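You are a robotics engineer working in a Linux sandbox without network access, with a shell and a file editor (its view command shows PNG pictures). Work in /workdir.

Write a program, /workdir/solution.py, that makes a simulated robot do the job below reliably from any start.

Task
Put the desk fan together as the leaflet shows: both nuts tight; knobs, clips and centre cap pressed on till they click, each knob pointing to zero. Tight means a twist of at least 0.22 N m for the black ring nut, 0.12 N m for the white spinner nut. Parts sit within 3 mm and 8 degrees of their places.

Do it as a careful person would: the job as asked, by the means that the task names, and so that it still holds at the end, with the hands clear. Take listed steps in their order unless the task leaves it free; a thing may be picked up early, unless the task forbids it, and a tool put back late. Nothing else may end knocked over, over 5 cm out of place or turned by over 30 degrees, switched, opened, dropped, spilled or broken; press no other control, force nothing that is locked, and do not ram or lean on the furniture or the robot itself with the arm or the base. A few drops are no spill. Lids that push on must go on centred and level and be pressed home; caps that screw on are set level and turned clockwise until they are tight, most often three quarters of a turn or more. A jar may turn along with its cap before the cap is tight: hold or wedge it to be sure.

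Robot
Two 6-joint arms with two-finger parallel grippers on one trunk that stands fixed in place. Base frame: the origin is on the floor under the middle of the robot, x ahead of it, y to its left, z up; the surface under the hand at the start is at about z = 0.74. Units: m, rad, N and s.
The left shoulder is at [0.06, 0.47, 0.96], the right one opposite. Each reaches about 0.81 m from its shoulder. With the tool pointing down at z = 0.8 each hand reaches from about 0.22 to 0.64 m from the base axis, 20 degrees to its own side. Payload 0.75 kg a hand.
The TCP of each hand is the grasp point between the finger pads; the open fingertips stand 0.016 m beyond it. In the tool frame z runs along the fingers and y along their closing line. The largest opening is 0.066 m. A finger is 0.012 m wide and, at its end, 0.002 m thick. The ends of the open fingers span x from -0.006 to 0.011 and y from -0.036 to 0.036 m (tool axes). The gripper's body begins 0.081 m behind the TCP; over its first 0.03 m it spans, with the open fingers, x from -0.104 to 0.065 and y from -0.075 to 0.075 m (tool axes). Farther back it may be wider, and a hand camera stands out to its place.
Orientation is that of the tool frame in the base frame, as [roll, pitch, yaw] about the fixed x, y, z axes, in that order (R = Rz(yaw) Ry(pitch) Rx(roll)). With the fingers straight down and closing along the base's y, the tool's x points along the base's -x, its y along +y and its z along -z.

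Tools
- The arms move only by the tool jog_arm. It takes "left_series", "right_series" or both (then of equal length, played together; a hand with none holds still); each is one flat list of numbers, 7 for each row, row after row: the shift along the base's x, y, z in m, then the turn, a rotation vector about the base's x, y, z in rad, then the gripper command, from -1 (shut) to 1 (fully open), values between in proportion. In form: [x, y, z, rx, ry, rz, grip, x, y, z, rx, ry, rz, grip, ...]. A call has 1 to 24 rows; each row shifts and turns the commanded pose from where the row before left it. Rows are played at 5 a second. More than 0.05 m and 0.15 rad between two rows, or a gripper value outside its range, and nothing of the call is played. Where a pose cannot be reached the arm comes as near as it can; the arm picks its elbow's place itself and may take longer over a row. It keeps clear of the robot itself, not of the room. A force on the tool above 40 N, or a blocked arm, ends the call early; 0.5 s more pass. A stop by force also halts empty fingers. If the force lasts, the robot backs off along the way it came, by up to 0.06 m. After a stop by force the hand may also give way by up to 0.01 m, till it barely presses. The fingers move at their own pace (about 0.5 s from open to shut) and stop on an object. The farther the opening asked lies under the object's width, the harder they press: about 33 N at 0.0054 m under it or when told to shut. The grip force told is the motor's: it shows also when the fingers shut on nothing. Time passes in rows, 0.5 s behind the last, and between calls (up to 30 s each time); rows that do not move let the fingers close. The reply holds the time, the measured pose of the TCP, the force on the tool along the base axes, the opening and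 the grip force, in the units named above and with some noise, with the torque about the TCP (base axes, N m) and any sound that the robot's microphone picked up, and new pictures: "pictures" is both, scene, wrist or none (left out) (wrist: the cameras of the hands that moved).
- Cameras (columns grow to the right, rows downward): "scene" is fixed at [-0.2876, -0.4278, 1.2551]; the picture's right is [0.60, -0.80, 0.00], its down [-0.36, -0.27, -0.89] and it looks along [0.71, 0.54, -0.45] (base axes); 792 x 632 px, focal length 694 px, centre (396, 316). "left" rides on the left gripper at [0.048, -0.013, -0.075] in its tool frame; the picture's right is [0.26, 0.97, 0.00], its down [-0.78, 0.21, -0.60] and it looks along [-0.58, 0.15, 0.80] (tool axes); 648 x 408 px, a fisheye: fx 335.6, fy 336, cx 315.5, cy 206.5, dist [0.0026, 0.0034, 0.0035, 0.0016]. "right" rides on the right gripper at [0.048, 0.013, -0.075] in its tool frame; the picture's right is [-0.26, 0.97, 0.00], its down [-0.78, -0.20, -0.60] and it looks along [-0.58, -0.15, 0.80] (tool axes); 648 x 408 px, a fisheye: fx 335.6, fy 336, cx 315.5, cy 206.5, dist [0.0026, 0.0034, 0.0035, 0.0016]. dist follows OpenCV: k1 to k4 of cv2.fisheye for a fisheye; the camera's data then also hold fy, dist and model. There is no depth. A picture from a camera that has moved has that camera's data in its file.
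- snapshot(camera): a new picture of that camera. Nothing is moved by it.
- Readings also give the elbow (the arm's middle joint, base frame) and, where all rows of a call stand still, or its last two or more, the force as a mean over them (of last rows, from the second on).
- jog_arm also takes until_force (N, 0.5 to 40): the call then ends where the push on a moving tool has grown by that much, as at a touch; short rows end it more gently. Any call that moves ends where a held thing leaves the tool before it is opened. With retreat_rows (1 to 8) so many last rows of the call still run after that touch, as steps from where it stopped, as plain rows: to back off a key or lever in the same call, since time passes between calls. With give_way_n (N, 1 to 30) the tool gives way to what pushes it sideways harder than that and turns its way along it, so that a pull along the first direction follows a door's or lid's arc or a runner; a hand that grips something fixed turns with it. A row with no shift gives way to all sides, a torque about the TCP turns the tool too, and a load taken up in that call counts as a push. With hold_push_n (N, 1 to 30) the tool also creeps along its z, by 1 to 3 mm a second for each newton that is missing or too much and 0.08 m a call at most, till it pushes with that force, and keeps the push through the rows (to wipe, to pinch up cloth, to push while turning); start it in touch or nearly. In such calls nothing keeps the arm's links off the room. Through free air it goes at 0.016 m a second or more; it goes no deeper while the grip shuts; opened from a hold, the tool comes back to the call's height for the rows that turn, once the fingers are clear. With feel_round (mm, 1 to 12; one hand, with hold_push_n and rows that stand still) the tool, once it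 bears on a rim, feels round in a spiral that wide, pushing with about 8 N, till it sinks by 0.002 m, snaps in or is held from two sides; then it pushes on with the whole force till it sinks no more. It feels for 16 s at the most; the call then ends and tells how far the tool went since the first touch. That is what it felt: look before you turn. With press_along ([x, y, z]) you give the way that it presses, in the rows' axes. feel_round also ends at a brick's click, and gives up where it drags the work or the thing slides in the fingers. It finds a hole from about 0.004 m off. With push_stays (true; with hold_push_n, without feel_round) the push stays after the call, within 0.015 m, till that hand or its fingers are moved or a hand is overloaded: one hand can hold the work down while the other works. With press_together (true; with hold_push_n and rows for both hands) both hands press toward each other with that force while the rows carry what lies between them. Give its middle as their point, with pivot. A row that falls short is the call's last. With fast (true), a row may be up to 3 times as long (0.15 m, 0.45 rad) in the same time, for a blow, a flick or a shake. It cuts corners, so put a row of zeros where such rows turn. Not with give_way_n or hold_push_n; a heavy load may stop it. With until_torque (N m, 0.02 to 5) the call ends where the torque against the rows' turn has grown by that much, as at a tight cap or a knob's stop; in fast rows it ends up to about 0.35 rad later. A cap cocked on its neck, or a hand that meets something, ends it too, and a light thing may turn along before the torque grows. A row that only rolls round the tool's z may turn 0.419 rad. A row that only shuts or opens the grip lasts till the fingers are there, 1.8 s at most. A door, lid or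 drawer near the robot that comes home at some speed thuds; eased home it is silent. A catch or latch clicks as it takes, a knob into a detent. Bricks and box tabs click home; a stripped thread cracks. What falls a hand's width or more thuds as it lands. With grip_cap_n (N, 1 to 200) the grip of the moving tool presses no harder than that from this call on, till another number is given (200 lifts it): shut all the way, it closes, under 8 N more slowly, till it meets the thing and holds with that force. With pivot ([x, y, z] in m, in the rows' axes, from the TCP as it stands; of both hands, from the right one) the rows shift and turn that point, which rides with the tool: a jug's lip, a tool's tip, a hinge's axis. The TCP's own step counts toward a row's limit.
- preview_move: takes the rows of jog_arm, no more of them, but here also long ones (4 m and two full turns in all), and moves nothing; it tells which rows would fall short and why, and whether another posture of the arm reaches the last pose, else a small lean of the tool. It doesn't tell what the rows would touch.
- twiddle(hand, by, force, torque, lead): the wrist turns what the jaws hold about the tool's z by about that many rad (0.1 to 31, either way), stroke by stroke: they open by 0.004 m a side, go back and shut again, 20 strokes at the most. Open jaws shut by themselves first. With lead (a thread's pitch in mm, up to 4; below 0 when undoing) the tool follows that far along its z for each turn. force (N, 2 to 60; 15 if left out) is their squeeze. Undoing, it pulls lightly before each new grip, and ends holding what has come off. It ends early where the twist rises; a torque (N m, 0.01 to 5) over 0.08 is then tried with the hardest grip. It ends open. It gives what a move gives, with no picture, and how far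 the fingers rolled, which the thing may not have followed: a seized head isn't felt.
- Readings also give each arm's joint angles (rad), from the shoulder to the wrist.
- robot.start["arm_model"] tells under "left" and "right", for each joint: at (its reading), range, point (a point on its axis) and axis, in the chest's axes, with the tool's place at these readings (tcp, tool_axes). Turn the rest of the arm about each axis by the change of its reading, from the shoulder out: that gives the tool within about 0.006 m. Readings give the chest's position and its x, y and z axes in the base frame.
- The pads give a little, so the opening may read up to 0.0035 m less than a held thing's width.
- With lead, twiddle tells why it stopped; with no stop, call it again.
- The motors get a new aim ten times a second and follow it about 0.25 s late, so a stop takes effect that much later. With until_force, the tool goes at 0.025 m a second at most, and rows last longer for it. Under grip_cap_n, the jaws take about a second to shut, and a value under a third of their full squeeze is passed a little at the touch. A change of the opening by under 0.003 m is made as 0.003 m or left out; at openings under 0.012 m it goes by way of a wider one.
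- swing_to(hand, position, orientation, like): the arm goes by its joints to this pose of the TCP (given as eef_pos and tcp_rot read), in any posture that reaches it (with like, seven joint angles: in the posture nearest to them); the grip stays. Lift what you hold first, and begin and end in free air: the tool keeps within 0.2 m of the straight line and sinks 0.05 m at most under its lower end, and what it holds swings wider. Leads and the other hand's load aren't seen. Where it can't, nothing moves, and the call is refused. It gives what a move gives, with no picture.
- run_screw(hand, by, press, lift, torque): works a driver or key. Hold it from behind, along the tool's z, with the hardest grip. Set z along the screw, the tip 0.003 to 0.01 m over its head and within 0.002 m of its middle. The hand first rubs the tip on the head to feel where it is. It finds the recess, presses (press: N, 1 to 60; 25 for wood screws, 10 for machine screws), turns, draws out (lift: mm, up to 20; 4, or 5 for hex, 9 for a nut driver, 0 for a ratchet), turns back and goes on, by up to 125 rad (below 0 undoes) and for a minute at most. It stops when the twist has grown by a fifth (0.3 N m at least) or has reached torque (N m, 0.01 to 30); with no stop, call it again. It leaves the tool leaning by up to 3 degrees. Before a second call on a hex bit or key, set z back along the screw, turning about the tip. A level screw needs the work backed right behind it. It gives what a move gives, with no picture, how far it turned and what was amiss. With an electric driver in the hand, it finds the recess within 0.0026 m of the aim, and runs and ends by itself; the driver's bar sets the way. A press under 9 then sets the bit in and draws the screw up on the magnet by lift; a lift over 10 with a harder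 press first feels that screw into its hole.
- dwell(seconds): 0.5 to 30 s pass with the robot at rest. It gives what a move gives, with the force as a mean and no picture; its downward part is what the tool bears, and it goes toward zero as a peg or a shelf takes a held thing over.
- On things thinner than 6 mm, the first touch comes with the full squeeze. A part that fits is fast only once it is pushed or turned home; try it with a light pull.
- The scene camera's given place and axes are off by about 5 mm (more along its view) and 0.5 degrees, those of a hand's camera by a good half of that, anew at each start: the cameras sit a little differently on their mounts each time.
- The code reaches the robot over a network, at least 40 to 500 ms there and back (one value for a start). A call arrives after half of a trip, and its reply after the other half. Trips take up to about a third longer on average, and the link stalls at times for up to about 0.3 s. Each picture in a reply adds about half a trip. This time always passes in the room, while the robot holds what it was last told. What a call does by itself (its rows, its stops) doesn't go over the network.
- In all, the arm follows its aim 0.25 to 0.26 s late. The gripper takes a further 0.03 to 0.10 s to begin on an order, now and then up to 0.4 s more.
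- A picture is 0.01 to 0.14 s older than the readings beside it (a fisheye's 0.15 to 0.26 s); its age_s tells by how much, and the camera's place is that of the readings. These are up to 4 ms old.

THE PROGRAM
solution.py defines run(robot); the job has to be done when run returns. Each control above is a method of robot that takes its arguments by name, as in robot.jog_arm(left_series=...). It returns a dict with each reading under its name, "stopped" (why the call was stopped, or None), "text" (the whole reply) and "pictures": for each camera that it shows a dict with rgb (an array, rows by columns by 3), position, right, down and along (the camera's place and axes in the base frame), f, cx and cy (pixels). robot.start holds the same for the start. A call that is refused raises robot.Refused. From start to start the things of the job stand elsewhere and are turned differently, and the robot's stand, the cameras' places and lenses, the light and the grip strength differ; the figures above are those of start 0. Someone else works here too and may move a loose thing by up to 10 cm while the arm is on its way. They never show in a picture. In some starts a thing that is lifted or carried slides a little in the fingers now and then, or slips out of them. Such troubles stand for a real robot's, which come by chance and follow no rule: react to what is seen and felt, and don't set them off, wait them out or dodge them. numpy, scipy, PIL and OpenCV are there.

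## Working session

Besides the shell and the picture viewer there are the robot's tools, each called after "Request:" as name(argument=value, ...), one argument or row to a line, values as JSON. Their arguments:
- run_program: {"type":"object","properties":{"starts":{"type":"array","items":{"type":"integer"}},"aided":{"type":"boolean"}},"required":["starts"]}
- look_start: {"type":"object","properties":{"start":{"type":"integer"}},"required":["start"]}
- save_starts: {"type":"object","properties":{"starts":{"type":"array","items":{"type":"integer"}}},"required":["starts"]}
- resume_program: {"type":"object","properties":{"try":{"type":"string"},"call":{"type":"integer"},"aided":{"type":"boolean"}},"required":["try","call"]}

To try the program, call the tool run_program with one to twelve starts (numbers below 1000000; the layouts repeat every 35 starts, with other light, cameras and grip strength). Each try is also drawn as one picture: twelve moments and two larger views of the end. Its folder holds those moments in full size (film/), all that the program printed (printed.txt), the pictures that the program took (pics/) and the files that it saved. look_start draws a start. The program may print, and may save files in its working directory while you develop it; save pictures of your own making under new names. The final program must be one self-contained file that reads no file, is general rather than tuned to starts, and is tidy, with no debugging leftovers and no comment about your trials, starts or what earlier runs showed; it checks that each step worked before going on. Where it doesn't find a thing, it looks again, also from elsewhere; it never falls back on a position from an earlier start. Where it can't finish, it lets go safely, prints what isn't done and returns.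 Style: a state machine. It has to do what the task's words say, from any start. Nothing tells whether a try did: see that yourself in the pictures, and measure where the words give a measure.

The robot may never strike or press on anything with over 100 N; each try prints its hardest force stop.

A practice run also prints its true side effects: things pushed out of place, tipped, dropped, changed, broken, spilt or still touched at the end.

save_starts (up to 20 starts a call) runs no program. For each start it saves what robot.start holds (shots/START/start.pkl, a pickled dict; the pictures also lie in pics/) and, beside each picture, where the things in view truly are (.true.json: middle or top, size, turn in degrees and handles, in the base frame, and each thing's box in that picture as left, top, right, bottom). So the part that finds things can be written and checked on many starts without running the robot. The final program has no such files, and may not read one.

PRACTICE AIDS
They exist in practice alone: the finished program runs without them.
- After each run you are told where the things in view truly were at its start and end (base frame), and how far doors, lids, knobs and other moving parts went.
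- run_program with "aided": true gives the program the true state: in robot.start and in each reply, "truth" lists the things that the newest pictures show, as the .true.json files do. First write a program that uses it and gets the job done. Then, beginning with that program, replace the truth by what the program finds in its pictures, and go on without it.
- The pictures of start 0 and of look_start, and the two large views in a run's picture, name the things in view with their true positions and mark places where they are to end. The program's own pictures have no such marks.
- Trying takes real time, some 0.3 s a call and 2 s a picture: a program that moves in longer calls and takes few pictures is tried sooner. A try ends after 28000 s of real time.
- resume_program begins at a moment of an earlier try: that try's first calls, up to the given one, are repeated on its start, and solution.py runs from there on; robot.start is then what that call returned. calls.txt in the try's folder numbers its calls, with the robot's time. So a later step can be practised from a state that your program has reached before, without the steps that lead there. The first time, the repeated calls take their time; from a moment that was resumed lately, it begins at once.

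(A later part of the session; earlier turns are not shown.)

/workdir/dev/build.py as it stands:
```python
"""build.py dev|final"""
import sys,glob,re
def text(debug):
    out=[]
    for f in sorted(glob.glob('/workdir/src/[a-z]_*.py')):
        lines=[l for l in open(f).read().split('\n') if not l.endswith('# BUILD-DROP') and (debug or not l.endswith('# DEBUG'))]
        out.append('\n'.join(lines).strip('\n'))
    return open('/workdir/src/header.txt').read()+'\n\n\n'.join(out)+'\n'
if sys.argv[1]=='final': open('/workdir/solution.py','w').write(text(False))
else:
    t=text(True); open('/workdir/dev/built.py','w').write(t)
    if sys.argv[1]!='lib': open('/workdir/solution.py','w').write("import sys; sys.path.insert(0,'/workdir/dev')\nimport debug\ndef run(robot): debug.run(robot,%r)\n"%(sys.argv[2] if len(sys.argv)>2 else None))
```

```bash
cd /workdir; python dev/build.py final; grep -n -A7 -E "skewed|== dial|== fish" runs/064_start147/log.txt | cut -c1-190 | head -120; grep -E "PLAN|Setback" runs/064_start147/log.txt
```

```text
68:[149]   skewed F=[-2.8 10.8  2. ] gap=24.9 TRUE-seat [-0.2  0.5 -0.5] yaw 12 tilt 0
69-[150] == inspect
70-[151]   fan sup 0.68/186 d [ 0.4  0.1  0.6 -0.1 -0.2 -0.1]  
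71-[151]   on fan sup 0.76/79 d [ 0.6  0.3 -0.9 -1.2  0.8 12. ]  TRUE-seat [-0.2  0.5 -0.5] yaw 12 tilt 0
72:[151] == dial
73-[156]   shut [ 5.7  0.6 20.3] F=[-1.1  3.3 -3.7] gap=25.1 
74-[157] == let_go
75-[159] == inspect
76-[160]   fan sup 0.62/238 d [ 0.3 -0.3 -0.4 -0.  -0.   0.1]  
77-[160]   on fan sup 0.72/82 d [ 0.3  0.2 -0.5 -0.1  1.2  4.5]  TRUE-seat [-0.2 -0.5 -0.5] yaw 4 tilt 0
78:[160] == dial
79-[169]   shut [ 5.2 -0.  19.9] F=[ 0.6 -4.6  0.1] gap=25.1 
80-[170] == let_go
81-[172] == inspect
82-[173]   fan sup 0.61/237 d [-0.1 -0.2  0.  -0.1  0.  -0.1]  
83-[173]   on fan sup 0.75/100 d [ 1.1  0.2 -0.9 -0.7  0.9  0.9]  TRUE-seat [-0.2 -0.5 -0.5] yaw 0 tilt 0
84-[173] == choose
85-   PLAN timer knob left at [381.4  83.1] lean 20 cost 2.7 MOUNT [ 32. -66.]
--
565:[737] == fish
566-[738]   loose sup 0.96/62 d [   1.     1.8    2.4   -0.1   -0.  -120. ] at [456.8 -18.3 748.1] yaw -0 tilt 0 TRUE [462. -17. 754.] yaw 17.0 tilt 0
567-[747]   shut [ 9.1  0.8 17.7] F=[-0.8 -0.7 -0.1] gap=11.9 
568-[748] == lift
569-[749]   held sup 0.65/34 d [ 0.6 -0.1  0.1  0.  -0.2 -0. ]  
570-[749] == carry
571-[749] == put_down
572-[755]   loose sup 0.95/62 d [  0.6   1.3  -0.1   0.8  -0.1 -95.3] at [401.6 159.6 748.1] yaw 0 tilt 0 TRUE [408. 159. 754.] yaw -8.0 tilt 0
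   PLAN stand right at [405.5 -23.7] lean 10 cost 0.1 SHOVE [355. -15.] -77
   PLAN speed knob left at [305.7 355.3] lean -0 cost 0.4 FERRY [352. 304.]
   PLAN speed knob left at [354.1 302.9] lean 20 cost 0.7 MOUNT [-32. -66.]
   PLAN timer knob left at [381.4  83.1] lean 20 cost 2.7 MOUNT [ 32. -66.]
   PLAN centre cap right at [ 317.8 -297.4] lean -0 cost 0.0 FERRY [438.7 -82.7]
   PLAN clip right at [ 546.3 -336. ] lean 20 cost 0.7 FERRY [453.6 -16.2]
   PLAN white guard left at [555.2 173.6] lean -0 cost 0.0 MOUNT [0. 0.]
   PLAN ring nut left at [549.4 339.1] lean -0 cost 1.3 MOUNT [0. 0.]
   PLAN spacer right at [546.1 -54.6] lean 30 cost 1.2 MOUNT [0. 0.]
   PLAN propeller left at [353.3 177.8] lean 10 cost 0.3 MOUNT [0. 0.]
   PLAN spinner nut left at [428.3 344.9] lean -0 cost 1.5 MOUNT [0. 0.]
   PLAN teal guard right at [ 475.  -233.7] lean -0 cost 0.0 MOUNT [0. 0.]
   PLAN clip right at [ 344.8 -237.4] lean -0 cost 0.8 MOUNT [ 59.6 -59.6]
Setback in step 'seat': the clip does not go down
   PLAN clip right at [ 342.9 -236.9] lean -0 cost 0.8 MOUNT [ 59.6 -59.6]
   PLAN clip right at [ 392.  -443.8] lean -0 cost 0.9 MOUNT [-59.6 -59.6]
   PLAN clip right at [ 267.7 -314. ] lean -0 cost 1.5 MOUNT [59.6 59.6]
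   PLAN clip left at [457.  -16.5] lean 48 cost 1.7 FERRY [400. 160.]
   PLAN clip left at [401.6 159.6] lean -0 cost 0.6 MOUNT [-59.6  59.6]
   PLAN centre cap right at [438.7 -84.4] lean -30 cost 1.3 MOUNT [0. 0.]
```

```bash
cd /workdir; python dev/build.py final; cp solution.py dev/final_065.py; rm -rf /tmp/src_065; cp -r src /tmp/src_065; python -c "import runpy; print(runpy.run_path('solution.py')['run'])"; wc solution.py; rm -rf runs/064_start147/pics
```

```text
<function run at 0x7f79a9f79620>
  2561  16441 131694 solution.py
```

Request:
run_program(
  starts=[214,215,216,217,218,219,220,221,222,223,224,225],
)

```text
start 214: the program ran to its end; ended at 1901 s after 820 calls; force stops 0; side effects: none; picture: runs/065_start214/film.png
truly, at the start (base frame, m): desk fan stand middle [0.544, 0.137, 0.82], turned -18.0 degrees; small white guard middle [0.532, 0.355, 0.772], turned -90.0 degrees; hub spacer middle [0.401, 0.232, 0.752], turned -88.0 degrees; small orange propeller middle [0.359, 0.343, 0.758], turned 171.0 degrees; small teal guard middle [0.555, -0.103, 0.77], turned -3.0 degrees; black speed knob middle [0.271, 0.127, 0.754], turned -20.0 degrees; red timer knob middle [0.367, -0.217, 0.756], turned 28.0 degrees; black ring nut middle [0.321, 0.485, 0.753], turned 98.0 degrees; white spinner nut middle [0.383, 0.528, 0.755], turned 14.0 degrees; rim clip middle [0.355, 0.014, 0.754], turned -15.0 degrees; rim clip middle [0.423, 0.199, 0.754], turned 50.0 degrees; rim clip middle [0.445, -0.031, 0.754], turned -76.0 degrees; rim clip middle [0.374, -0.103, 0.754], turned -81.0 degrees; centre cap middle [0.325, -0.04, 0.755], turned 94.0 degrees; grey work board middle [0.452, 0.15, 0.744], turned -90.0 degrees
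truly, at the end (base frame, m): desk fan stand middle [0.326, -0.003, 0.82], turned -85.0 degrees; small white guard middle [0.347, -0.001, 0.86], turned -174.0 degrees; hub spacer middle [0.347, -0.001, 0.857], turned -122.0 degrees; small orange propeller middle [0.35, 0.004, 0.872], turned 63.0 degrees; small teal guard middle [0.347, -0.001, 0.894], turned 6.0 degrees; black speed knob middle [0.279, 0.025, 0.777], turned -88.0 degrees; red timer knob middle [0.285, -0.039, 0.777], turned -84.0 degrees; black ring nut middle [0.348, -0.001, 0.846], turned -170.0 degrees; rim clip middle [0.412, -0.054, 0.883], turned 80.0 degrees; rim clip middle [0.282, 0.052, 0.883], turned 50.0 degrees; rim clip middle [0.4, 0.064, 0.883], turned 41.0 degrees; rim clip middle [0.294, -0.066, 0.883], turned 59.0 degrees; centre cap middle [0.347, -0.001, 0.912], turned 58.0 degrees; grey work board middle [0.452, 0.15, 0.744], turned -90.0 degrees; purple plug middle [0.543, 0.641, 0.746], turned 90.0 degrees
The fan is put together.

start 215: the program ran to its end; ended at 2085 s after 937 calls; force stops 0; side effects: none; picture: runs/065_start215/film.png
truly, at the start (base frame, m): desk fan stand middle [0.517, 0.145, 0.82], turned -90.0 degrees; small white guard middle [0.524, 0.364, 0.772], turned -90.0 degrees; hub spacer middle [0.395, 0.507, 0.752], turned -23.0 degrees; small orange propeller middle [0.317, 0.348, 0.758], turned 41.0 degrees; small teal guard middle [0.54, -0.022, 0.77], turned -6.0 degrees; black speed knob middle [0.317, 0.501, 0.756], turned -175.0 degrees; red timer knob middle [0.348, 0.111, 0.756], turned -164.0 degrees; black ring nut middle [0.484, 0.552, 0.75], turned -152.0 degrees; white spinner nut middle [0.369,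 0.224, 0.755], turned -75.0 degrees; rim clip middle [0.259, 0.183, 0.746], turned -165.0 degrees; rim clip middle [0.45, -0.128, 0.754], turned 179.0 degrees; rim clip middle [0.349, -0.11, 0.754], turned 149.0 degrees; rim clip middle [0.265, -0.11, 0.746], turned -141.0 degrees; centre cap middle [0.521, -0.19, 0.755], turned 130.0 degrees; grey work board middle [0.452, 0.15, 0.744], turned -90.0 degrees; purple plug middle [0.543, 0.641, 0.746], turned 90.0 degrees
truly, at the end (base frame, m): desk fan stand middle [0.336, 0.007, 0.82], turned -85.0 degrees; small white guard middle [0.358, 0.009, 0.86], turned -176.0 degrees; hub spacer middle [0.358, 0.009, 0.857], turned -87.0 degrees; small orange propeller middle [0.358, 0.014, 0.872], turned 85.0 degrees; small teal guard middle [0.358, 0.008, 0.894], turned 4.0 degrees; black speed knob middle [0.29, 0.035, 0.777], turned -83.0 degrees; red timer knob middle [0.295, -0.029, 0.777], turned -84.0 degrees; black ring nut middle [0.358, 0.009, 0.846], turned 51.0 degrees; white spinner nut middle [0.358, 0.009, 0.89], turned 83.0 degrees; rim clip middle [0.295, 0.064, 0.883], turned 171.0 degrees; rim clip middle [0.303, -0.054, 0.883], turned -77.0 degrees; rim clip middle [0.413, 0.072, 0.883], turned -9.0 degrees; rim clip middle [0.421, -0.046, 0.883], turned -47.0 degrees; centre cap middle [0.358, 0.008, 0.912], turned -175.0 degrees; grey work board middle [0.452, 0.15, 0.744], turned -90.0 degrees; purple plug middle [0.543, 0.641, 0.746], turned 90.0 degrees
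Setback in step 'approach': the speed knob is not where it was
Setback in step 'insert': the clip does not go on
The fan is put together.

start 216: the program ran to its end; ended at 1769 s after 761 calls; force stops 0; side effects: none; picture: runs/065_start216/film.png
truly, at the start (base frame, m): desk fan stand middle [0.492, -0.049, 0.82], turned -91.0 degrees; small white guard middle [0.542, 0.155, 0.772], turned -91.0 degrees; hub spacer middle [0.426, 0.326, 0.752], turned 75.0 degrees; small orange propeller middle [0.327, 0.261, 0.758], turned 108.0 degrees; small teal guard middle [0.563, -0.27, 0.77], turned -173.0 degrees; black speed knob middle [0.48, 0.294, 0.756], turned 123.0 degrees; red timer knob middle [0.285, -0.076, 0.756], turned 144.0 degrees; black ring nut middle [0.606, 0.272, 0.753], turned -59.0 degrees; white spinner nut middle [0.431, 0.081, 0.755], turned -10.0 degrees; rim clip middle [0.495, -0.133, 0.754], turned -69.0 degrees; rim clip middle [0.375, 0.072, 0.754], turned 71.0 degrees; rim clip middle [0.596, -0.084, 0.754], turned 58.0 degrees; rim clip middle [0.338, -0.243, 0.754], turned -108.0 degrees; centre cap middle [0.408, -0.303, 0.755], turned -9.0 degrees; grey work board middle [0.459, -0.049, 0.744], turned -91.0 degrees
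truly, at the end (base frame, m): desk fan stand middle [0.335, 0.008, 0.82], turned -93.0 degrees; small white guard middle [0.357, 0.007, 0.86], turned -91.0 degrees; hub spacer middle [0.357, 0.007, 0.857], turned 34.0 degrees; small orange propeller middle [0.359, 0.002, 0.872], turned -62.0 degrees; small teal guard middle [0.357, 0.007, 0.894], turned 179.0 degrees; black speed knob middle [0.292, 0.042, 0.777], turned -93.0 degrees; red timer knob middle [0.289, -0.021, 0.777], turned -92.0 degrees; black ring nut middle [0.357, 0.007, 0.846], turned 94.0 degrees; white spinner nut middle [0.357, 0.007, 0.89], turned 87.0 degrees; rim clip middle [0.297, -0.051, 0.883], turned -59.0 degrees; rim clip middle [0.417, 0.066, 0.883], turned 62.0 degrees; rim clip middle [0.298, 0.067, 0.883], turned 65.0 degrees; rim clip middle [0.416, -0.053, 0.883], turned -48.0 degrees; centre cap middle [0.357, 0.007, 0.912], turned 10.0 degrees; purple plug middle [0.543, 0.441, 0.746], turned 90.0 degrees; red plug middle [0.543, 0.483, 0.746], turned 90.0 degrees
Setback in step 'approach': the clip is not where it was
Setback in step 'insert': the clip does not go on
The fan is put together.

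start 217: the program ran to its end; ended at 1882 s after 834 calls; force stops 0; side effects: none; picture: runs/065_start217/film.png
truly, at the start (base frame, m): desk fan stand middle [0.389, -0.029, 0.82], turned -77.0 degrees; small white guard middle [0.56, 0.174, 0.772], turned -78.0 degrees; hub spacer middle [0.505, -0.031, 0.752], turned 63.0 degrees; small orange propeller middle [0.356, 0.171, 0.758], turned -90.0 degrees; small teal guard middle [0.479, -0.233, 0.77], turned 3.0 degrees; black speed knob middle [0.308, 0.354, 0.753], turned 61.0 degrees; red timer knob middle [0.384, 0.083, 0.756], turned 82.0 degrees; black ring nut middle [0.553, 0.338, 0.753], turned 46.0 degrees; white spinner nut middle [0.432, 0.344, 0.755], turned 139.0 degrees; rim clip middle [0.55, -0.335, 0.754], turned -104.0 degrees; rim clip middle [0.349, -0.237, 0.754], turned 76.0 degrees; rim clip middle [0.395, -0.443, 0.746], turned 27.0 degrees; rim clip middle [0.272, -0.313, 0.754], turned 94.0 degrees; centre cap middle [0.321, -0.298, 0.755], turned -138.0 degrees; grey work board middle [0.447, -0.043, 0.744], turned -90.0 degrees
truly, at the end (base frame, m): desk fan stand middle [0.334, -0.022, 0.82], turned -67.0 degrees; small white guard middle [0.354, -0.013, 0.86], turned -67.0 degrees; small orange propeller middle [0.355, -0.019, 0.872], turned -80.0 degrees; small teal guard middle [0.355, -0.013, 0.894], turned 113.0 degrees; black speed knob middle [0.281, -0.009, 0.777], turned -64.0 degrees; red timer knob middle [0.306, -0.068, 0.777], turned -69.0 degrees; black ring nut middle [0.354, -0.013, 0.846], turned 156.0 degrees; white spinner nut middle [0.354, -0.013, 0.89], turned -104.0 degrees; rim clip middle [0.324, -0.091, 0.883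], turned -46.0 degrees; rim clip middle [0.276, 0.018, 0.883], turned 19.0 degrees; rim clip middle [0.433, -0.044, 0.883], turned -179.0 degrees; rim clip middle [0.385, 0.065, 0.883], turned -55.0 degrees; centre cap middle [0.355, -0.013, 0.912], turned -115.0 degrees; purple plug middle [0.543, 0.441, 0.746], turned 90.0 degrees; red plug middle [0.543, 0.483, 0.746], turned 90.0 degrees; white plug middle [0.543, 0.525, 0.746], turned 90.0 degrees
Setback in step 'approach': the teal guard is not where it was
Setback in step 'insert': the clip does not go on
Setback in step 'insert': the clip does not go on
The fan is put together.

start 218: the program ran to its end; ended at 1775 s after 782 calls; force stops 0; side effects: none; picture: runs/065_start218/film.png
truly, at the start (base frame, m): desk fan stand middle [0.485, 0.15, 0.82], turned -90.0 degrees; small white guard middle [0.485, 0.361, 0.772], turned -2.0 degrees; hub spacer middle [0.284, 0.447, 0.752], turned -20.0 degrees; small orange propeller middle [0.313, 0.278, 0.758], turned 116.0 degrees; small teal guard middle [0.571, -0.021, 0.77], turned 172.0 degrees; black speed knob middle [0.435, -0.05, 0.756], turned -20.0 degrees; red timer knob middle [0.612, 0.163, 0.756], turned 65.0 degrees; black ring nut middle [0.323, 0.548, 0.751], turned -157.0 degrees; white spinner nut middle [0.434, 0.504, 0.755], turned 30.0 degrees; rim clip middle [0.466, -0.23, 0.754], turned -157.0 degrees; rim clip middle [0.586, 0.093, 0.754], turned -101.0 degrees; rim clip middle [0.462, -0.136, 0.754], turned -152.0 degrees; rim clip middle [0.297, 0.015, 0.754], turned -56.0 degrees; centre cap middle [0.401, 0.013, 0.755], turned 51.0 degrees; grey work board middle [0.452, 0.15, 0.744], turned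 -90.0 degrees
truly, at the end (base frame, m): desk fan stand middle [0.33, 0.021, 0.82], turned -90.0 degrees; small white guard middle [0.353, 0.021, 0.86], turned -90.0 degrees; small orange propeller middle [0.349, 0.024, 0.872], turned 136.0 degrees; small teal guard middle [0.352, 0.02, 0.894], turned 180.0 degrees; black speed knob middle [0.287, 0.053, 0.777], turned -92.0 degrees; red timer knob middle [0.286, -0.011, 0.777], turned -92.0 degrees; black ring nut middle [0.352, 0.02, 0.846], turned -12.0 degrees; white spinner nut middle [0.352, 0.02, 0.89], turned 102.0 degrees; rim clip middle [0.293, -0.038, 0.883], turned -156.0 degrees; rim clip middle [0.294, 0.08, 0.883], turned -103.0 degrees; rim clip middle [0.412, -0.039, 0.883], turned -45.0 degrees; rim clip middle [0.413, 0.08, 0.883], turned 159.0 degrees; centre cap middle [0.352, 0.02, 0.912], turned 69.0 degrees; grey work board middle [0.452, 0.15, 0.744], turned -90.0 degrees; purple plug middle [0.543, 0.641, 0.746], turned 90.0 degrees
The fan is put together.

start 219: the program ran to its end; ended at 1947 s after 741 calls; force stops 0; side effects: none; picture: runs/065_start219/film.png
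truly, at the start (base frame, m): desk fan stand middle [0.556, -0.02, 0.82], turned -108.0 degrees; small white guard middle [0.532, 0.155, 0.772], turned -90.0 degrees; hub spacer middle [0.571, 0.355, 0.744], turned 66.0 degrees; small orange propeller middle [0.36, 0.164, 0.758], turned -90.0 degrees; small teal guard middle [0.532, -0.255, 0.77], turned -90.0 degrees; black speed knob middle [0.362, 0.072, 0.756], turned -5.0 degrees; red timer knob middle [0.281, -0.089, 0.756], turned 140.0 degrees; black ring nut middle [0.639, 0.287, 0.75], turned -29.0 degrees; white spinner nut middle [0.337, 0.01, 0.755], turned 93.0 degrees; rim clip middle [0.372, -0.409, 0.754], turned -150.0 degrees; rim clip middle [0.405, -0.031, 0.754], turned -46.0 degrees; rim clip middle [0.286, -0.134, 0.754], turned -97.0 degrees; rim clip middle [0.293, -0.213, 0.754], turned 166.0 degrees; centre cap middle [0.535, -0.373, 0.755], turned 9.0 degrees; grey work board middle [0.452, -0.05, 0.744], turned -90.0 degrees
truly, at the end (base frame, m): desk fan stand middle [0.333, 0.007, 0.82], turned -90.0 degrees; small white guard middle [0.355, 0.007, 0.86], turned -89.0 degrees; hub spacer middle [0.355, 0.006, 0.857], turned 66.0 degrees; small orange propeller middle [0.35, 0.004, 0.872], turned -151.0 degrees; small teal guard middle [0.356, 0.006, 0.894], turned -89.0 degrees; black speed knob middle [0.289, 0.038, 0.777], turned -90.0 degrees; red timer knob middle [0.289, -0.026, 0.777], turned -92.0 degrees; black ring nut middle [0.355, 0.007, 0.846], turned -8.0 degrees; white spinner nut middle [0.355, 0.007, 0.89], turned -123.0 degrees; rim clip middle [0.297, -0.054, 0.883], turned -110.0 degrees; rim clip middle [0.416, -0.052, 0.883], turned 108.0 degrees;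 rim clip middle [0.414, 0.067, 0.883], turned 132.0 degrees; rim clip middle [0.295, 0.065, 0.883], turned 147.0 degrees; centre cap middle [0.356, 0.006, 0.912], turned -2.0 degrees; purple plug middle [0.543, 0.441, 0.746], turned 90.0 degrees; red plug middle [0.543, 0.483, 0.746], turned 90.0 degrees
Setback in step 'insert': the clip does not go on
The fan is put together.

start 220: the program ran to its end; ended at 1972 s after 831 calls; force stops 0; side effects: none; picture: runs/065_start220/film.png
truly, at the start (base frame, m): desk fan stand middle [0.55, -0.071, 0.82], turned -105.0 degrees; small white guard middle [0.555, 0.105, 0.772], turned -94.0 degrees; hub spacer middle [0.437, 0.27, 0.752], turned -122.0 degrees; small orange propeller middle [0.315, 0.199, 0.758], turned 175.0 degrees; small teal guard middle [0.54, -0.294, 0.77], turned 75.0 degrees; black speed knob middle [0.373, 0.327, 0.756], turned -169.0 degrees; red timer knob middle [0.407, 0.044, 0.756], turned -35.0 degrees; black ring nut middle [0.454, 0.35, 0.751], turned -124.0 degrees; white spinner nut middle [0.262, 0.021, 0.747], turned 165.0 degrees; rim clip middle [0.332, 0.013, 0.754], turned 62.0 degrees; rim clip middle [0.318, -0.289, 0.754], turned 131.0 degrees; rim clip middle [0.348, -0.26, 0.754], turned 106.0 degrees; rim clip middle [0.42, -0.118, 0.754], turned -21.0 degrees; centre cap middle [0.366, -0.084, 0.755], turned -16.0 degrees; grey work board middle [0.453, -0.048, 0.744], turned -89.0 degrees
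truly, at the end (base frame, m): desk fan stand middle [0.333, 0.0, 0.82], turned -92.0 degrees; small white guard middle [0.355, -0.001, 0.86], turned -90.0 degrees; hub spacer middle [0.354, -0.001, 0.857], turned -174.0 degrees; small orange propeller middle [0.355, 0.004, 0.872], turned 79.0 degrees; small teal guard middle [0.355, -0.002, 0.894], turned 90.0 degrees; black speed knob middle [0.29, 0.033, 0.777], turned -91.0 degrees; red timer knob middle [0.287, -0.031, 0.777], turned -90.0 degrees; black ring nut middle [0.355, -0.001, 0.846], turned -99.0 degrees; white spinner nut middle [0.355, -0.001, 0.89], turned 0.0 degrees; rim clip middle [0.296, 0.058, 0.883], turned 71.0 degrees; rim clip middle [0.295, -0.06, 0.883], turned 141.0 degrees; rim clip middle [0.413, -0.061, 0.883], turned -164.0 degrees; rim clip middle [0.414, 0.057, 0.883], turned -149.0 degrees; centre cap middle [0.355, -0.002, 0.912], turned -148.0 degrees; purple plug middle [0.543, 0.441, 0.746], turned 90.0 degrees; red plug middle [0.543, 0.483, 0.746], turned 90.0 degrees
Setback in step 'approach': the timer knob is not where it was
Setback in step 'insert': the clip does not go on
The fan is put together.

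start 221: the program ran to its end; ended at 1759 s after 756 calls; force stops 0; side effects: none; picture: runs/065_start221/film.png
truly, at the start (base frame, m): desk fan stand middle [0.567, 0.094, 0.82], turned -110.0 degrees; small white guard middle [0.555, 0.277, 0.772], turned 88.0 degrees; hub spacer middle [0.481, 0.505, 0.744], turned 13.0 degrees; small orange propeller middle [0.326, 0.321, 0.758], turned -98.0 degrees; small teal guard middle [0.532, -0.105, 0.77], turned -90.0 degrees; black speed knob middle [0.431, 0.475, 0.756], turned 173.0 degrees; red timer knob middle [0.303, 0.093, 0.756], turned -67.0 degrees; black ring nut middle [0.303, 0.482, 0.753], turned -22.0 degrees; white spinner nut middle [0.431, 0.414, 0.755], turned -10.0 degrees; rim clip middle [0.375, -0.249, 0.754], turned 152.0 degrees; rim clip middle [0.442, -0.221, 0.754], turned -78.0 degrees; rim clip middle [0.377, -0.112, 0.754], turned 95.0 degrees; rim clip middle [0.341, -0.225, 0.754], turned -149.0 degrees; centre cap middle [0.531, -0.26, 0.755], turned -40.0 degrees; grey work board middle [0.452, 0.1, 0.744], turned -90.0 degrees
truly, at the end (base frame, m): desk fan stand middle [0.329, 0.022, 0.82], turned -94.0 degrees; small white guard middle [0.35, 0.021, 0.86], turned 86.0 degrees; small orange propeller middle [0.351, 0.015, 0.872], turned -88.0 degrees; small teal guard middle [0.35, 0.022, 0.894], turned -94.0 degrees; black speed knob middle [0.287, 0.057, 0.777], turned -95.0 degrees; red timer knob middle [0.283, -0.007, 0.777], turned -92.0 degrees; black ring nut middle [0.351, 0.021, 0.846], turned 51.0 degrees; white spinner nut middle [0.351, 0.021, 0.89], turned 81.0 degrees; rim clip middle [0.295, 0.084, 0.883], turned 114.0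 degrees; rim clip middle [0.287, -0.034, 0.883], turned -71.0 degrees; rim clip middle [0.406, -0.042, 0.883], turned -156.0 degrees; rim clip middle [0.413, 0.077, 0.883], turned 28.0 degrees; centre cap middle [0.35, 0.022, 0.912], turned -43.0 degrees; purple plug middle [0.543, 0.591, 0.746], turned 90.0 degrees; red plug middle [0.543, 0.633, 0.746], turned 90.0 degrees
Setback in step 'approach': the spacer is not where it was
The fan is put together.

start 222: the program ran to its end; ended at 1814 s after 772 calls; force stops 0; side effects: none; picture: runs/065_start222/film.png
truly, at the start (base frame, m): desk fan stand middle [0.562, 0.071, 0.82], turned 23.0 degrees; small white guard middle [0.526, 0.278, 0.772], turned -88.0 degrees; hub spacer middle [0.603, 0.397, 0.752], turned 158.0 degrees; small orange propeller middle [0.336, 0.391, 0.758], turned 103.0 degrees; small teal guard middle [0.541, -0.132, 0.77], turned -88.0 degrees; black speed knob middle [0.382, 0.121, 0.756], turned -161.0 degrees; red timer knob middle [0.318, 0.045, 0.756], turned 143.0 degrees; black ring nut middle [0.519, 0.418, 0.753], turned -9.0 degrees; white spinner nut middle [0.392, 0.169, 0.755], turned 33.0 degrees; rim clip middle [0.451, -0.018, 0.754], turned -20.0 degrees; rim clip middle [0.576, -0.258, 0.754], turned 174.0 degrees; rim clip middle [0.396, 0.007, 0.754], turned -114.0 degrees; rim clip middle [0.425, -0.349, 0.746], turned -160.0 degrees; centre cap middle [0.37, -0.173, 0.755], turned -62.0 degrees; grey work board middle [0.453, 0.07, 0.744], turned -88.0 degrees
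truly, at the end (base frame, m): desk fan stand middle [0.334, 0.007, 0.82], turned -89.0 degrees; small white guard middle [0.356, 0.008, 0.86], turned -178.0 degrees; small orange propeller middle [0.361, 0.01, 0.872], turned 20.0 degrees; small teal guard middle [0.355, 0.007, 0.894], turned -88.0 degrees; black speed knob middle [0.289, 0.038, 0.777], turned -88.0 degrees; red timer knob middle [0.291, -0.026, 0.777], turned -88.0 degrees; black ring nut middle [0.356, 0.008, 0.846], turned 95.0 degrees; white spinner nut middle [0.356, 0.008, 0.89], turned 127.0 degrees; rim clip middle [0.298, -0.054, 0.883], turned -6.0 degrees; rim clip middle [0.417, -0.05, 0.883], turned -73.0 degrees; rim clip middle [0.295, 0.065, 0.883], turned -145.0 degrees; rim clip middle [0.413, 0.069, 0.883], turned -50.0 degrees; centre cap middle [0.355, 0.007, 0.912], turned -80.0 degrees; purple plug middle [0.543, 0.541, 0.746], turned 90.0 degrees; red plug middle [0.543, 0.583, 0.746], turned 90.0 degrees; white plug middle [0.543, 0.625, 0.746], turned 90.0 degrees
Setback in step 'approach': the timer knob is not where it was
The fan is put together.

start 223: the program ran to its end; ended at 2080 s after 837 calls; force stops 0; side effects: none; picture: runs/065_start223/film.png
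truly, at the start (base frame, m): desk fan stand middle [0.485, 0.05, 0.82], turned -90.0 degrees; small white guard middle [0.51, 0.238, 0.772], turned -10.0 degrees; hub spacer middle [0.503, 0.415, 0.752], turned -178.0 degrees; small orange propeller middle [0.335, 0.291, 0.758], turned 102.0 degrees; small teal guard middle [0.51, -0.116, 0.77], turned -174.0 degrees; black speed knob middle [0.27, 0.087, 0.753], turned 30.0 degrees; red timer knob middle [0.333, 0.08, 0.756], turned 169.0 degrees; black ring nut middle [0.624, 0.09, 0.753], turned 103.0 degrees; white spinner nut middle [0.633, 0.18, 0.753], turned 73.0 degrees; rim clip middle [0.532, -0.257, 0.754], turned -50.0 degrees; rim clip middle [0.311, -0.191, 0.754], turned -66.0 degrees; rim clip middle [0.403, -0.148, 0.754], turned -134.0 degrees; rim clip middle [0.418, -0.295, 0.754], turned 86.0 degrees; centre cap middle [0.319, -0.239, 0.755], turned 161.0 degrees; white plug middle [0.543, 0.625, 0.746], turned 90.0 degrees; red plug middle [0.543, 0.583, 0.746], turned 90.0 degrees
truly, at the end (base frame, m): desk fan stand middle [0.332, 0.022, 0.82], turned -93.0 degrees; small white guard middle [0.354, 0.021, 0.86], turned -93.0 degrees; small orange propeller middle [0.359, 0.023, 0.872], turned 27.0 degrees; small teal guard middle [0.353, 0.021, 0.894], turned 177.0 degrees; black speed knob middle [0.29, 0.056, 0.777], turned -90.0 degrees; red timer knob middle [0.287, -0.008, 0.777], turned -93.0 degrees; black ring nut middle [0.354, 0.021, 0.846], turned 148.0 degrees; white spinner nut middle [0.354, 0.021, 0.89], turned 138.0 degrees; rim clip middle [0.291, -0.035, 0.883], turned -33.0 degrees; rim clip middle [0.298, 0.084, 0.883], turned -69.0 degrees; rim clip middle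 [0.41, -0.041, 0.883], turned -31.0 degrees; rim clip middle [0.417, 0.077, 0.883], turned -8.0 degrees; centre cap middle [0.353, 0.021, 0.912], turned 64.0 degrees; purple plug middle [0.543, 0.541, 0.746], turned 90.0 degrees; red plug middle [0.543, 0.583, 0.746], turned 90.0 degrees; white plug middle [0.543, 0.625, 0.746], turned 90.0 degrees
Setback in step 'approach': the clip is not where it was
The fan is put together.

start 224: the program ran to its end; ended at 1920 s after 809 calls; force stops 0; side effects: none; picture: runs/065_start224/film.png
truly, at the start (base frame, m): desk fan stand middle [0.368, -0.05, 0.82], turned -99.0 degrees; small white guard middle [0.544, 0.172, 0.772], turned -90.0 degrees; hub spacer middle [0.442, 0.335, 0.752], turned 35.0 degrees; small orange propeller middle [0.336, 0.131, 0.758], turned 113.0 degrees; small teal guard middle [0.542, -0.238, 0.77], turned -90.0 degrees; black speed knob middle [0.634, 0.032, 0.756], turned -92.0 degrees; red timer knob middle [0.429, -0.242, 0.756], turned 57.0 degrees; black ring nut middle [0.628, 0.35, 0.753], turned -92.0 degrees; white spinner nut middle [0.408, 0.29, 0.755], turned 11.0 degrees; rim clip middle [0.505, 0.055, 0.754], turned 98.0 degrees; rim clip middle [0.446, -0.403, 0.754], turned -76.0 degrees; rim clip middle [0.407, -0.191, 0.754], turned -16.0 degrees; rim clip middle [0.597, -0.114, 0.754], turned 99.0 degrees; centre cap middle [0.331, -0.246, 0.755], turned 85.0 degrees; grey work board middle [0.463, -0.033, 0.744], turned -90.0 degrees
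truly, at the end (base frame, m): desk fan stand middle [0.339, -0.013, 0.82], turned -82.0 degrees; small white guard middle [0.361, -0.01, 0.86], turned -170.0 degrees; small orange propeller middle [0.356, -0.014, 0.872], turned -142.0 degrees; small teal guard middle [0.362, -0.01, 0.894], turned -80.0 degrees; black speed knob middle [0.291, 0.012, 0.777], turned -81.0 degrees; red timer knob middle [0.3, -0.051, 0.777], turned -84.0 degrees; black ring nut middle [0.361, -0.01, 0.846], turned -77.0 degrees; white spinner nut middle [0.361, -0.01, 0.89], turned 128.0 degrees; rim clip middle [0.409, 0.059, 0.883], turned 71.0 degrees; rim clip middle [0.43, -0.058, 0.883], turned 86.0 degrees; rim clip middle [0.313, -0.079, 0.883], turned 15.0 degrees; rim clip middle [0.292, 0.037, 0.883], turned 40.0 degrees; centre cap middle [0.362, -0.01, 0.912], turned -8.0 degrees; purple plug middle [0.543, 0.441, 0.746], turned 90.0 degrees; red plug middle [0.543, 0.483, 0.746], turned 90.0 degrees; white plug middle [0.543, 0.525, 0.746], turned 90.0 degrees
Setback in step 'approach': the spinner nut is not where it was
The fan is put together.

start 225: the program ran to its end; ended at 1667 s after 741 calls; force stops 0; side effects: none; picture: runs/065_start225/film.png
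truly, at the start (base frame, m): desk fan stand middle [0.421, 0.072, 0.82], turned -81.0 degrees; small white guard middle [0.532, 0.255, 0.772], turned -90.0 degrees; hub spacer middle [0.307, 0.451, 0.744], turned -92.0 degrees; small orange propeller middle [0.331, 0.269, 0.758], turned 123.0 degrees; small teal guard middle [0.539, -0.132, 0.77], turned 22.0 degrees; black speed knob middle [0.606, 0.113, 0.756], turned -85.0 degrees; red timer knob middle [0.412, -0.348, 0.753], turned -48.0 degrees; black ring nut middle [0.577, 0.418, 0.753], turned 34.0 degrees; white spinner nut middle [0.271, 0.151, 0.753], turned 115.0 degrees; rim clip middle [0.413, -0.055, 0.754], turned 92.0 degrees; rim clip middle [0.402, -0.201, 0.754], turned -76.0 degrees; rim clip middle [0.293, -0.165, 0.754], turned 166.0 degrees; rim clip middle [0.555, -0.301, 0.754], turned -162.0 degrees; centre cap middle [0.506, -0.328, 0.755], turned 52.0 degrees; grey work board middle [0.452, 0.05, 0.744], turned -90.0 degrees
truly, at the end (base frame, m): desk fan stand middle [0.327, -0.018, 0.82], turned -84.0 degrees; small white guard middle [0.349, -0.017, 0.86], turned -174.0 degrees; hub spacer middle [0.349, -0.016, 0.857], turned 114.0 degrees; small orange propeller middle [0.343, -0.018, 0.872], turned -156.0 degrees; small teal guard middle [0.349, -0.017, 0.894], turned 6.0 degrees; black speed knob middle [0.28, 0.009, 0.777], turned -84.0 degrees; red timer knob middle [0.286, -0.054, 0.777], turned -89.0 degrees; black ring nut middle [0.349, -0.016, 0.846], turned 164.0 degrees; white spinner nut middle [0.349, -0.016, 0.89], turned 174.0 degrees; rim clip middle [0.402, 0.048, 0.883], turned 70.0 degrees; rim clip middle [0.414, -0.07, 0.883], turned 20.0 degrees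; rim clip middle [0.284, 0.037, 0.883], turned -151.0 degrees; rim clip middle [0.295, -0.081, 0.883], turned -127.0 degrees; centre cap middle [0.349, -0.017, 0.912], turned 91.0 degrees; purple plug middle [0.543, 0.541, 0.746], turned 90.0 degrees; red plug middle [0.543, 0.583, 0.746], turned 90.0 degrees
The fan is put together.
```

View /workdir/runs/065_start214/film.png

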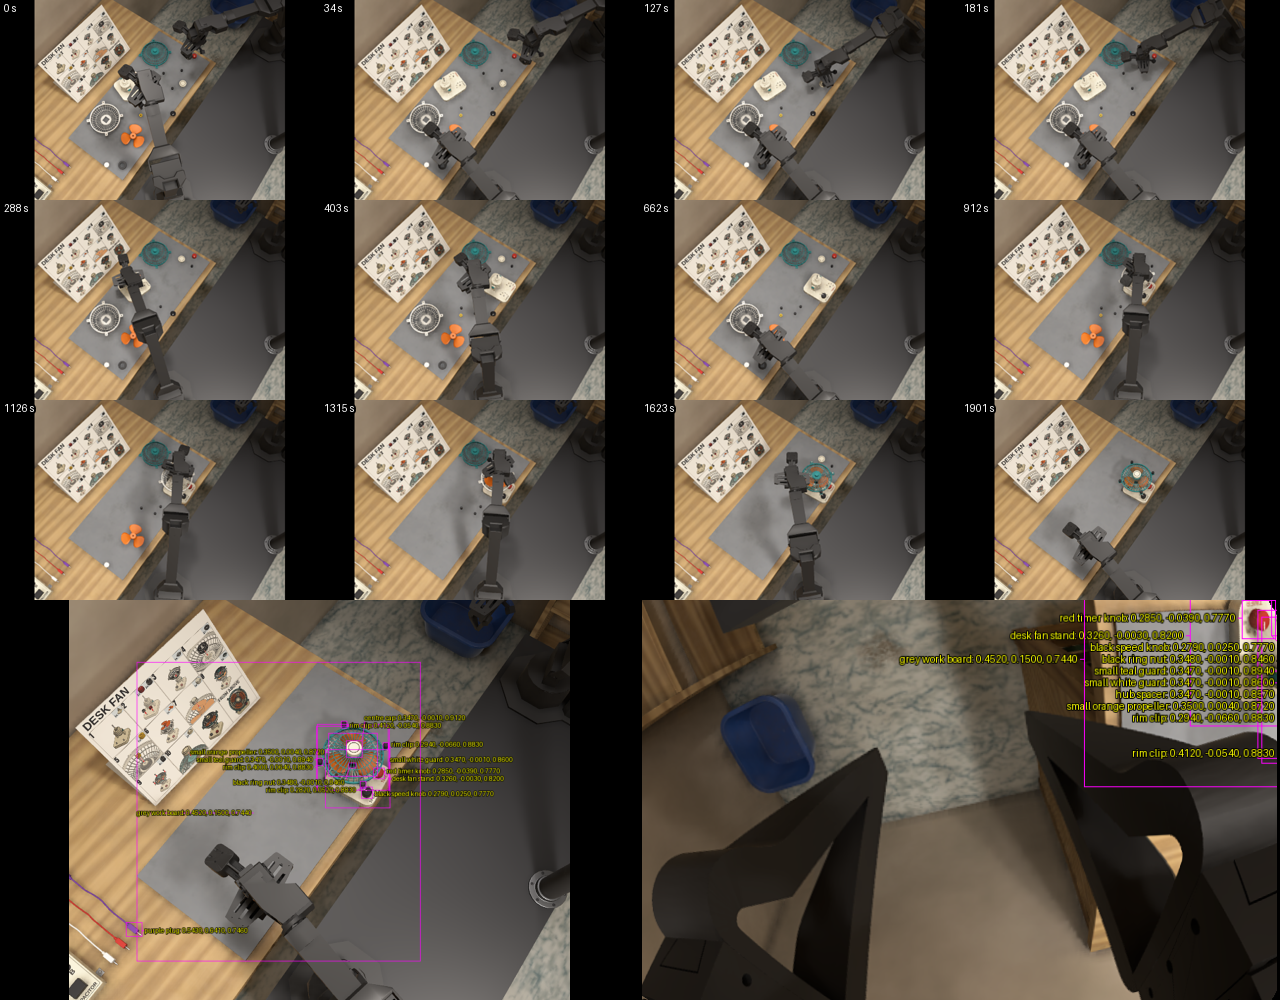

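```bash
cd /workdir; ls runs/065_start214; ls runs/065_start214/pics | grep png | wc -l; cat dev/sheet.py; grep -n -i "until_torque" runs/065_start214/calls.txt | cut -c1-100 | tail -3; head -3 runs/065_start214/calls.txt | cut -c1-200; du -sh runs
```

```text
calls.txt
film
film.png
pics
printed.txt
solution.py
209
"""sheet.py run first last [scale] -> view/c.jpg: all hand pictures in a range, small"""
import sys,cv2,glob,os,numpy as np
run,a,b=sys.argv[1],int(sys.argv[2]),int(sys.argv[3]); s=float(sys.argv[4]) if len(sys.argv)>4 else .3
fs=sorted([f for f in glob.glob(run+'/pics/*.png') if a<=int(os.path.basename(f).split('_')[0])<=b],key=lambda f:int(os.path.basename(f).split('_')[0]))
ims=[]
for f in fs:
    im=cv2.resize(cv2.imread(f),(int(648*s),int(408*s)),interpolation=cv2.INTER_AREA); cv2.putText(im,os.path.basename(f).replace('_left.png','l').replace('_right.png','r'),(3,int(408*s)-5),0,.5,(0,255,255),1); ims.append(im)
c=1560//ims[0].shape[1]
while len(ims)%c: ims.append(ims[0]*0)
cv2.imwrite('view/c.jpg',np.vstack([np.hstack(ims[i:i+c]) for i in range(0,len(ims),c)]))
1 2.0 s jog_arm
2 5.1 s jog_arm
3 6.6 s jog_arm
29G	runs
```

```bash
cd /workdir; awk '$2>1400 && $2<1520' runs/065_start214/calls.txt | sed -n '1p;$p'; ls runs/065_start214/pics | grep png | tail -62 | tr '\n' ' '; python dev/sheet.py runs/065_start214 640 700 .4
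```

```text
585 1403.8 s jog_arm
646 1518.8 s snapshot
591_left.png 604_left.png 619_left.png 632_left.png 646_left.png 673_left.png 687_left.png 689_right.png 690_right.png 691_right.png 698_right.png 699_right.png 703_right.png 708_right.png 712_right.png 715_left.png 716_left.png 721_left.png 722_left.png 724_left.png 730_left.png 738_left.png 749_left.png 750_left.png 751_left.png 755_left.png 758_left.png 760_left.png 765_left.png 772_left.png 774_right.png 776_right.png 781_right.png 783_right.png 785_right.png 788_right.png 795_right.png 798_left.png 799_left.png 808_left.png 814_left.png 816_right.png 817_right.png 823_right.png 824_right.png 826_right.png 829_right.png 835_right.png 837_right.png 838_right.png 840_right.png 847_right.png 848_right.png 850_right.png 856_right.png 857_right.png 859_right.png 863_right.png 864_right.png 866_right.png 873_right.png 880_right.png 
```

View /workdir/view/c.jpg

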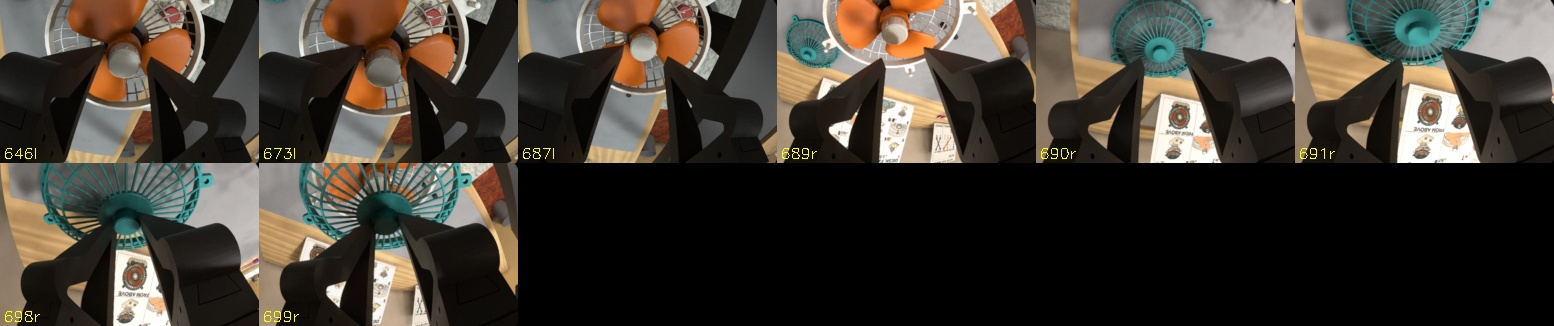

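```bash
cd /workdir; rm -rf runs/061_start*/pics; df -h /workdir | tail -1; cmp solution.py dev/final_065.py && echo same
```

```text
/dev/vda        252G   29G   53G  36% /
same
```

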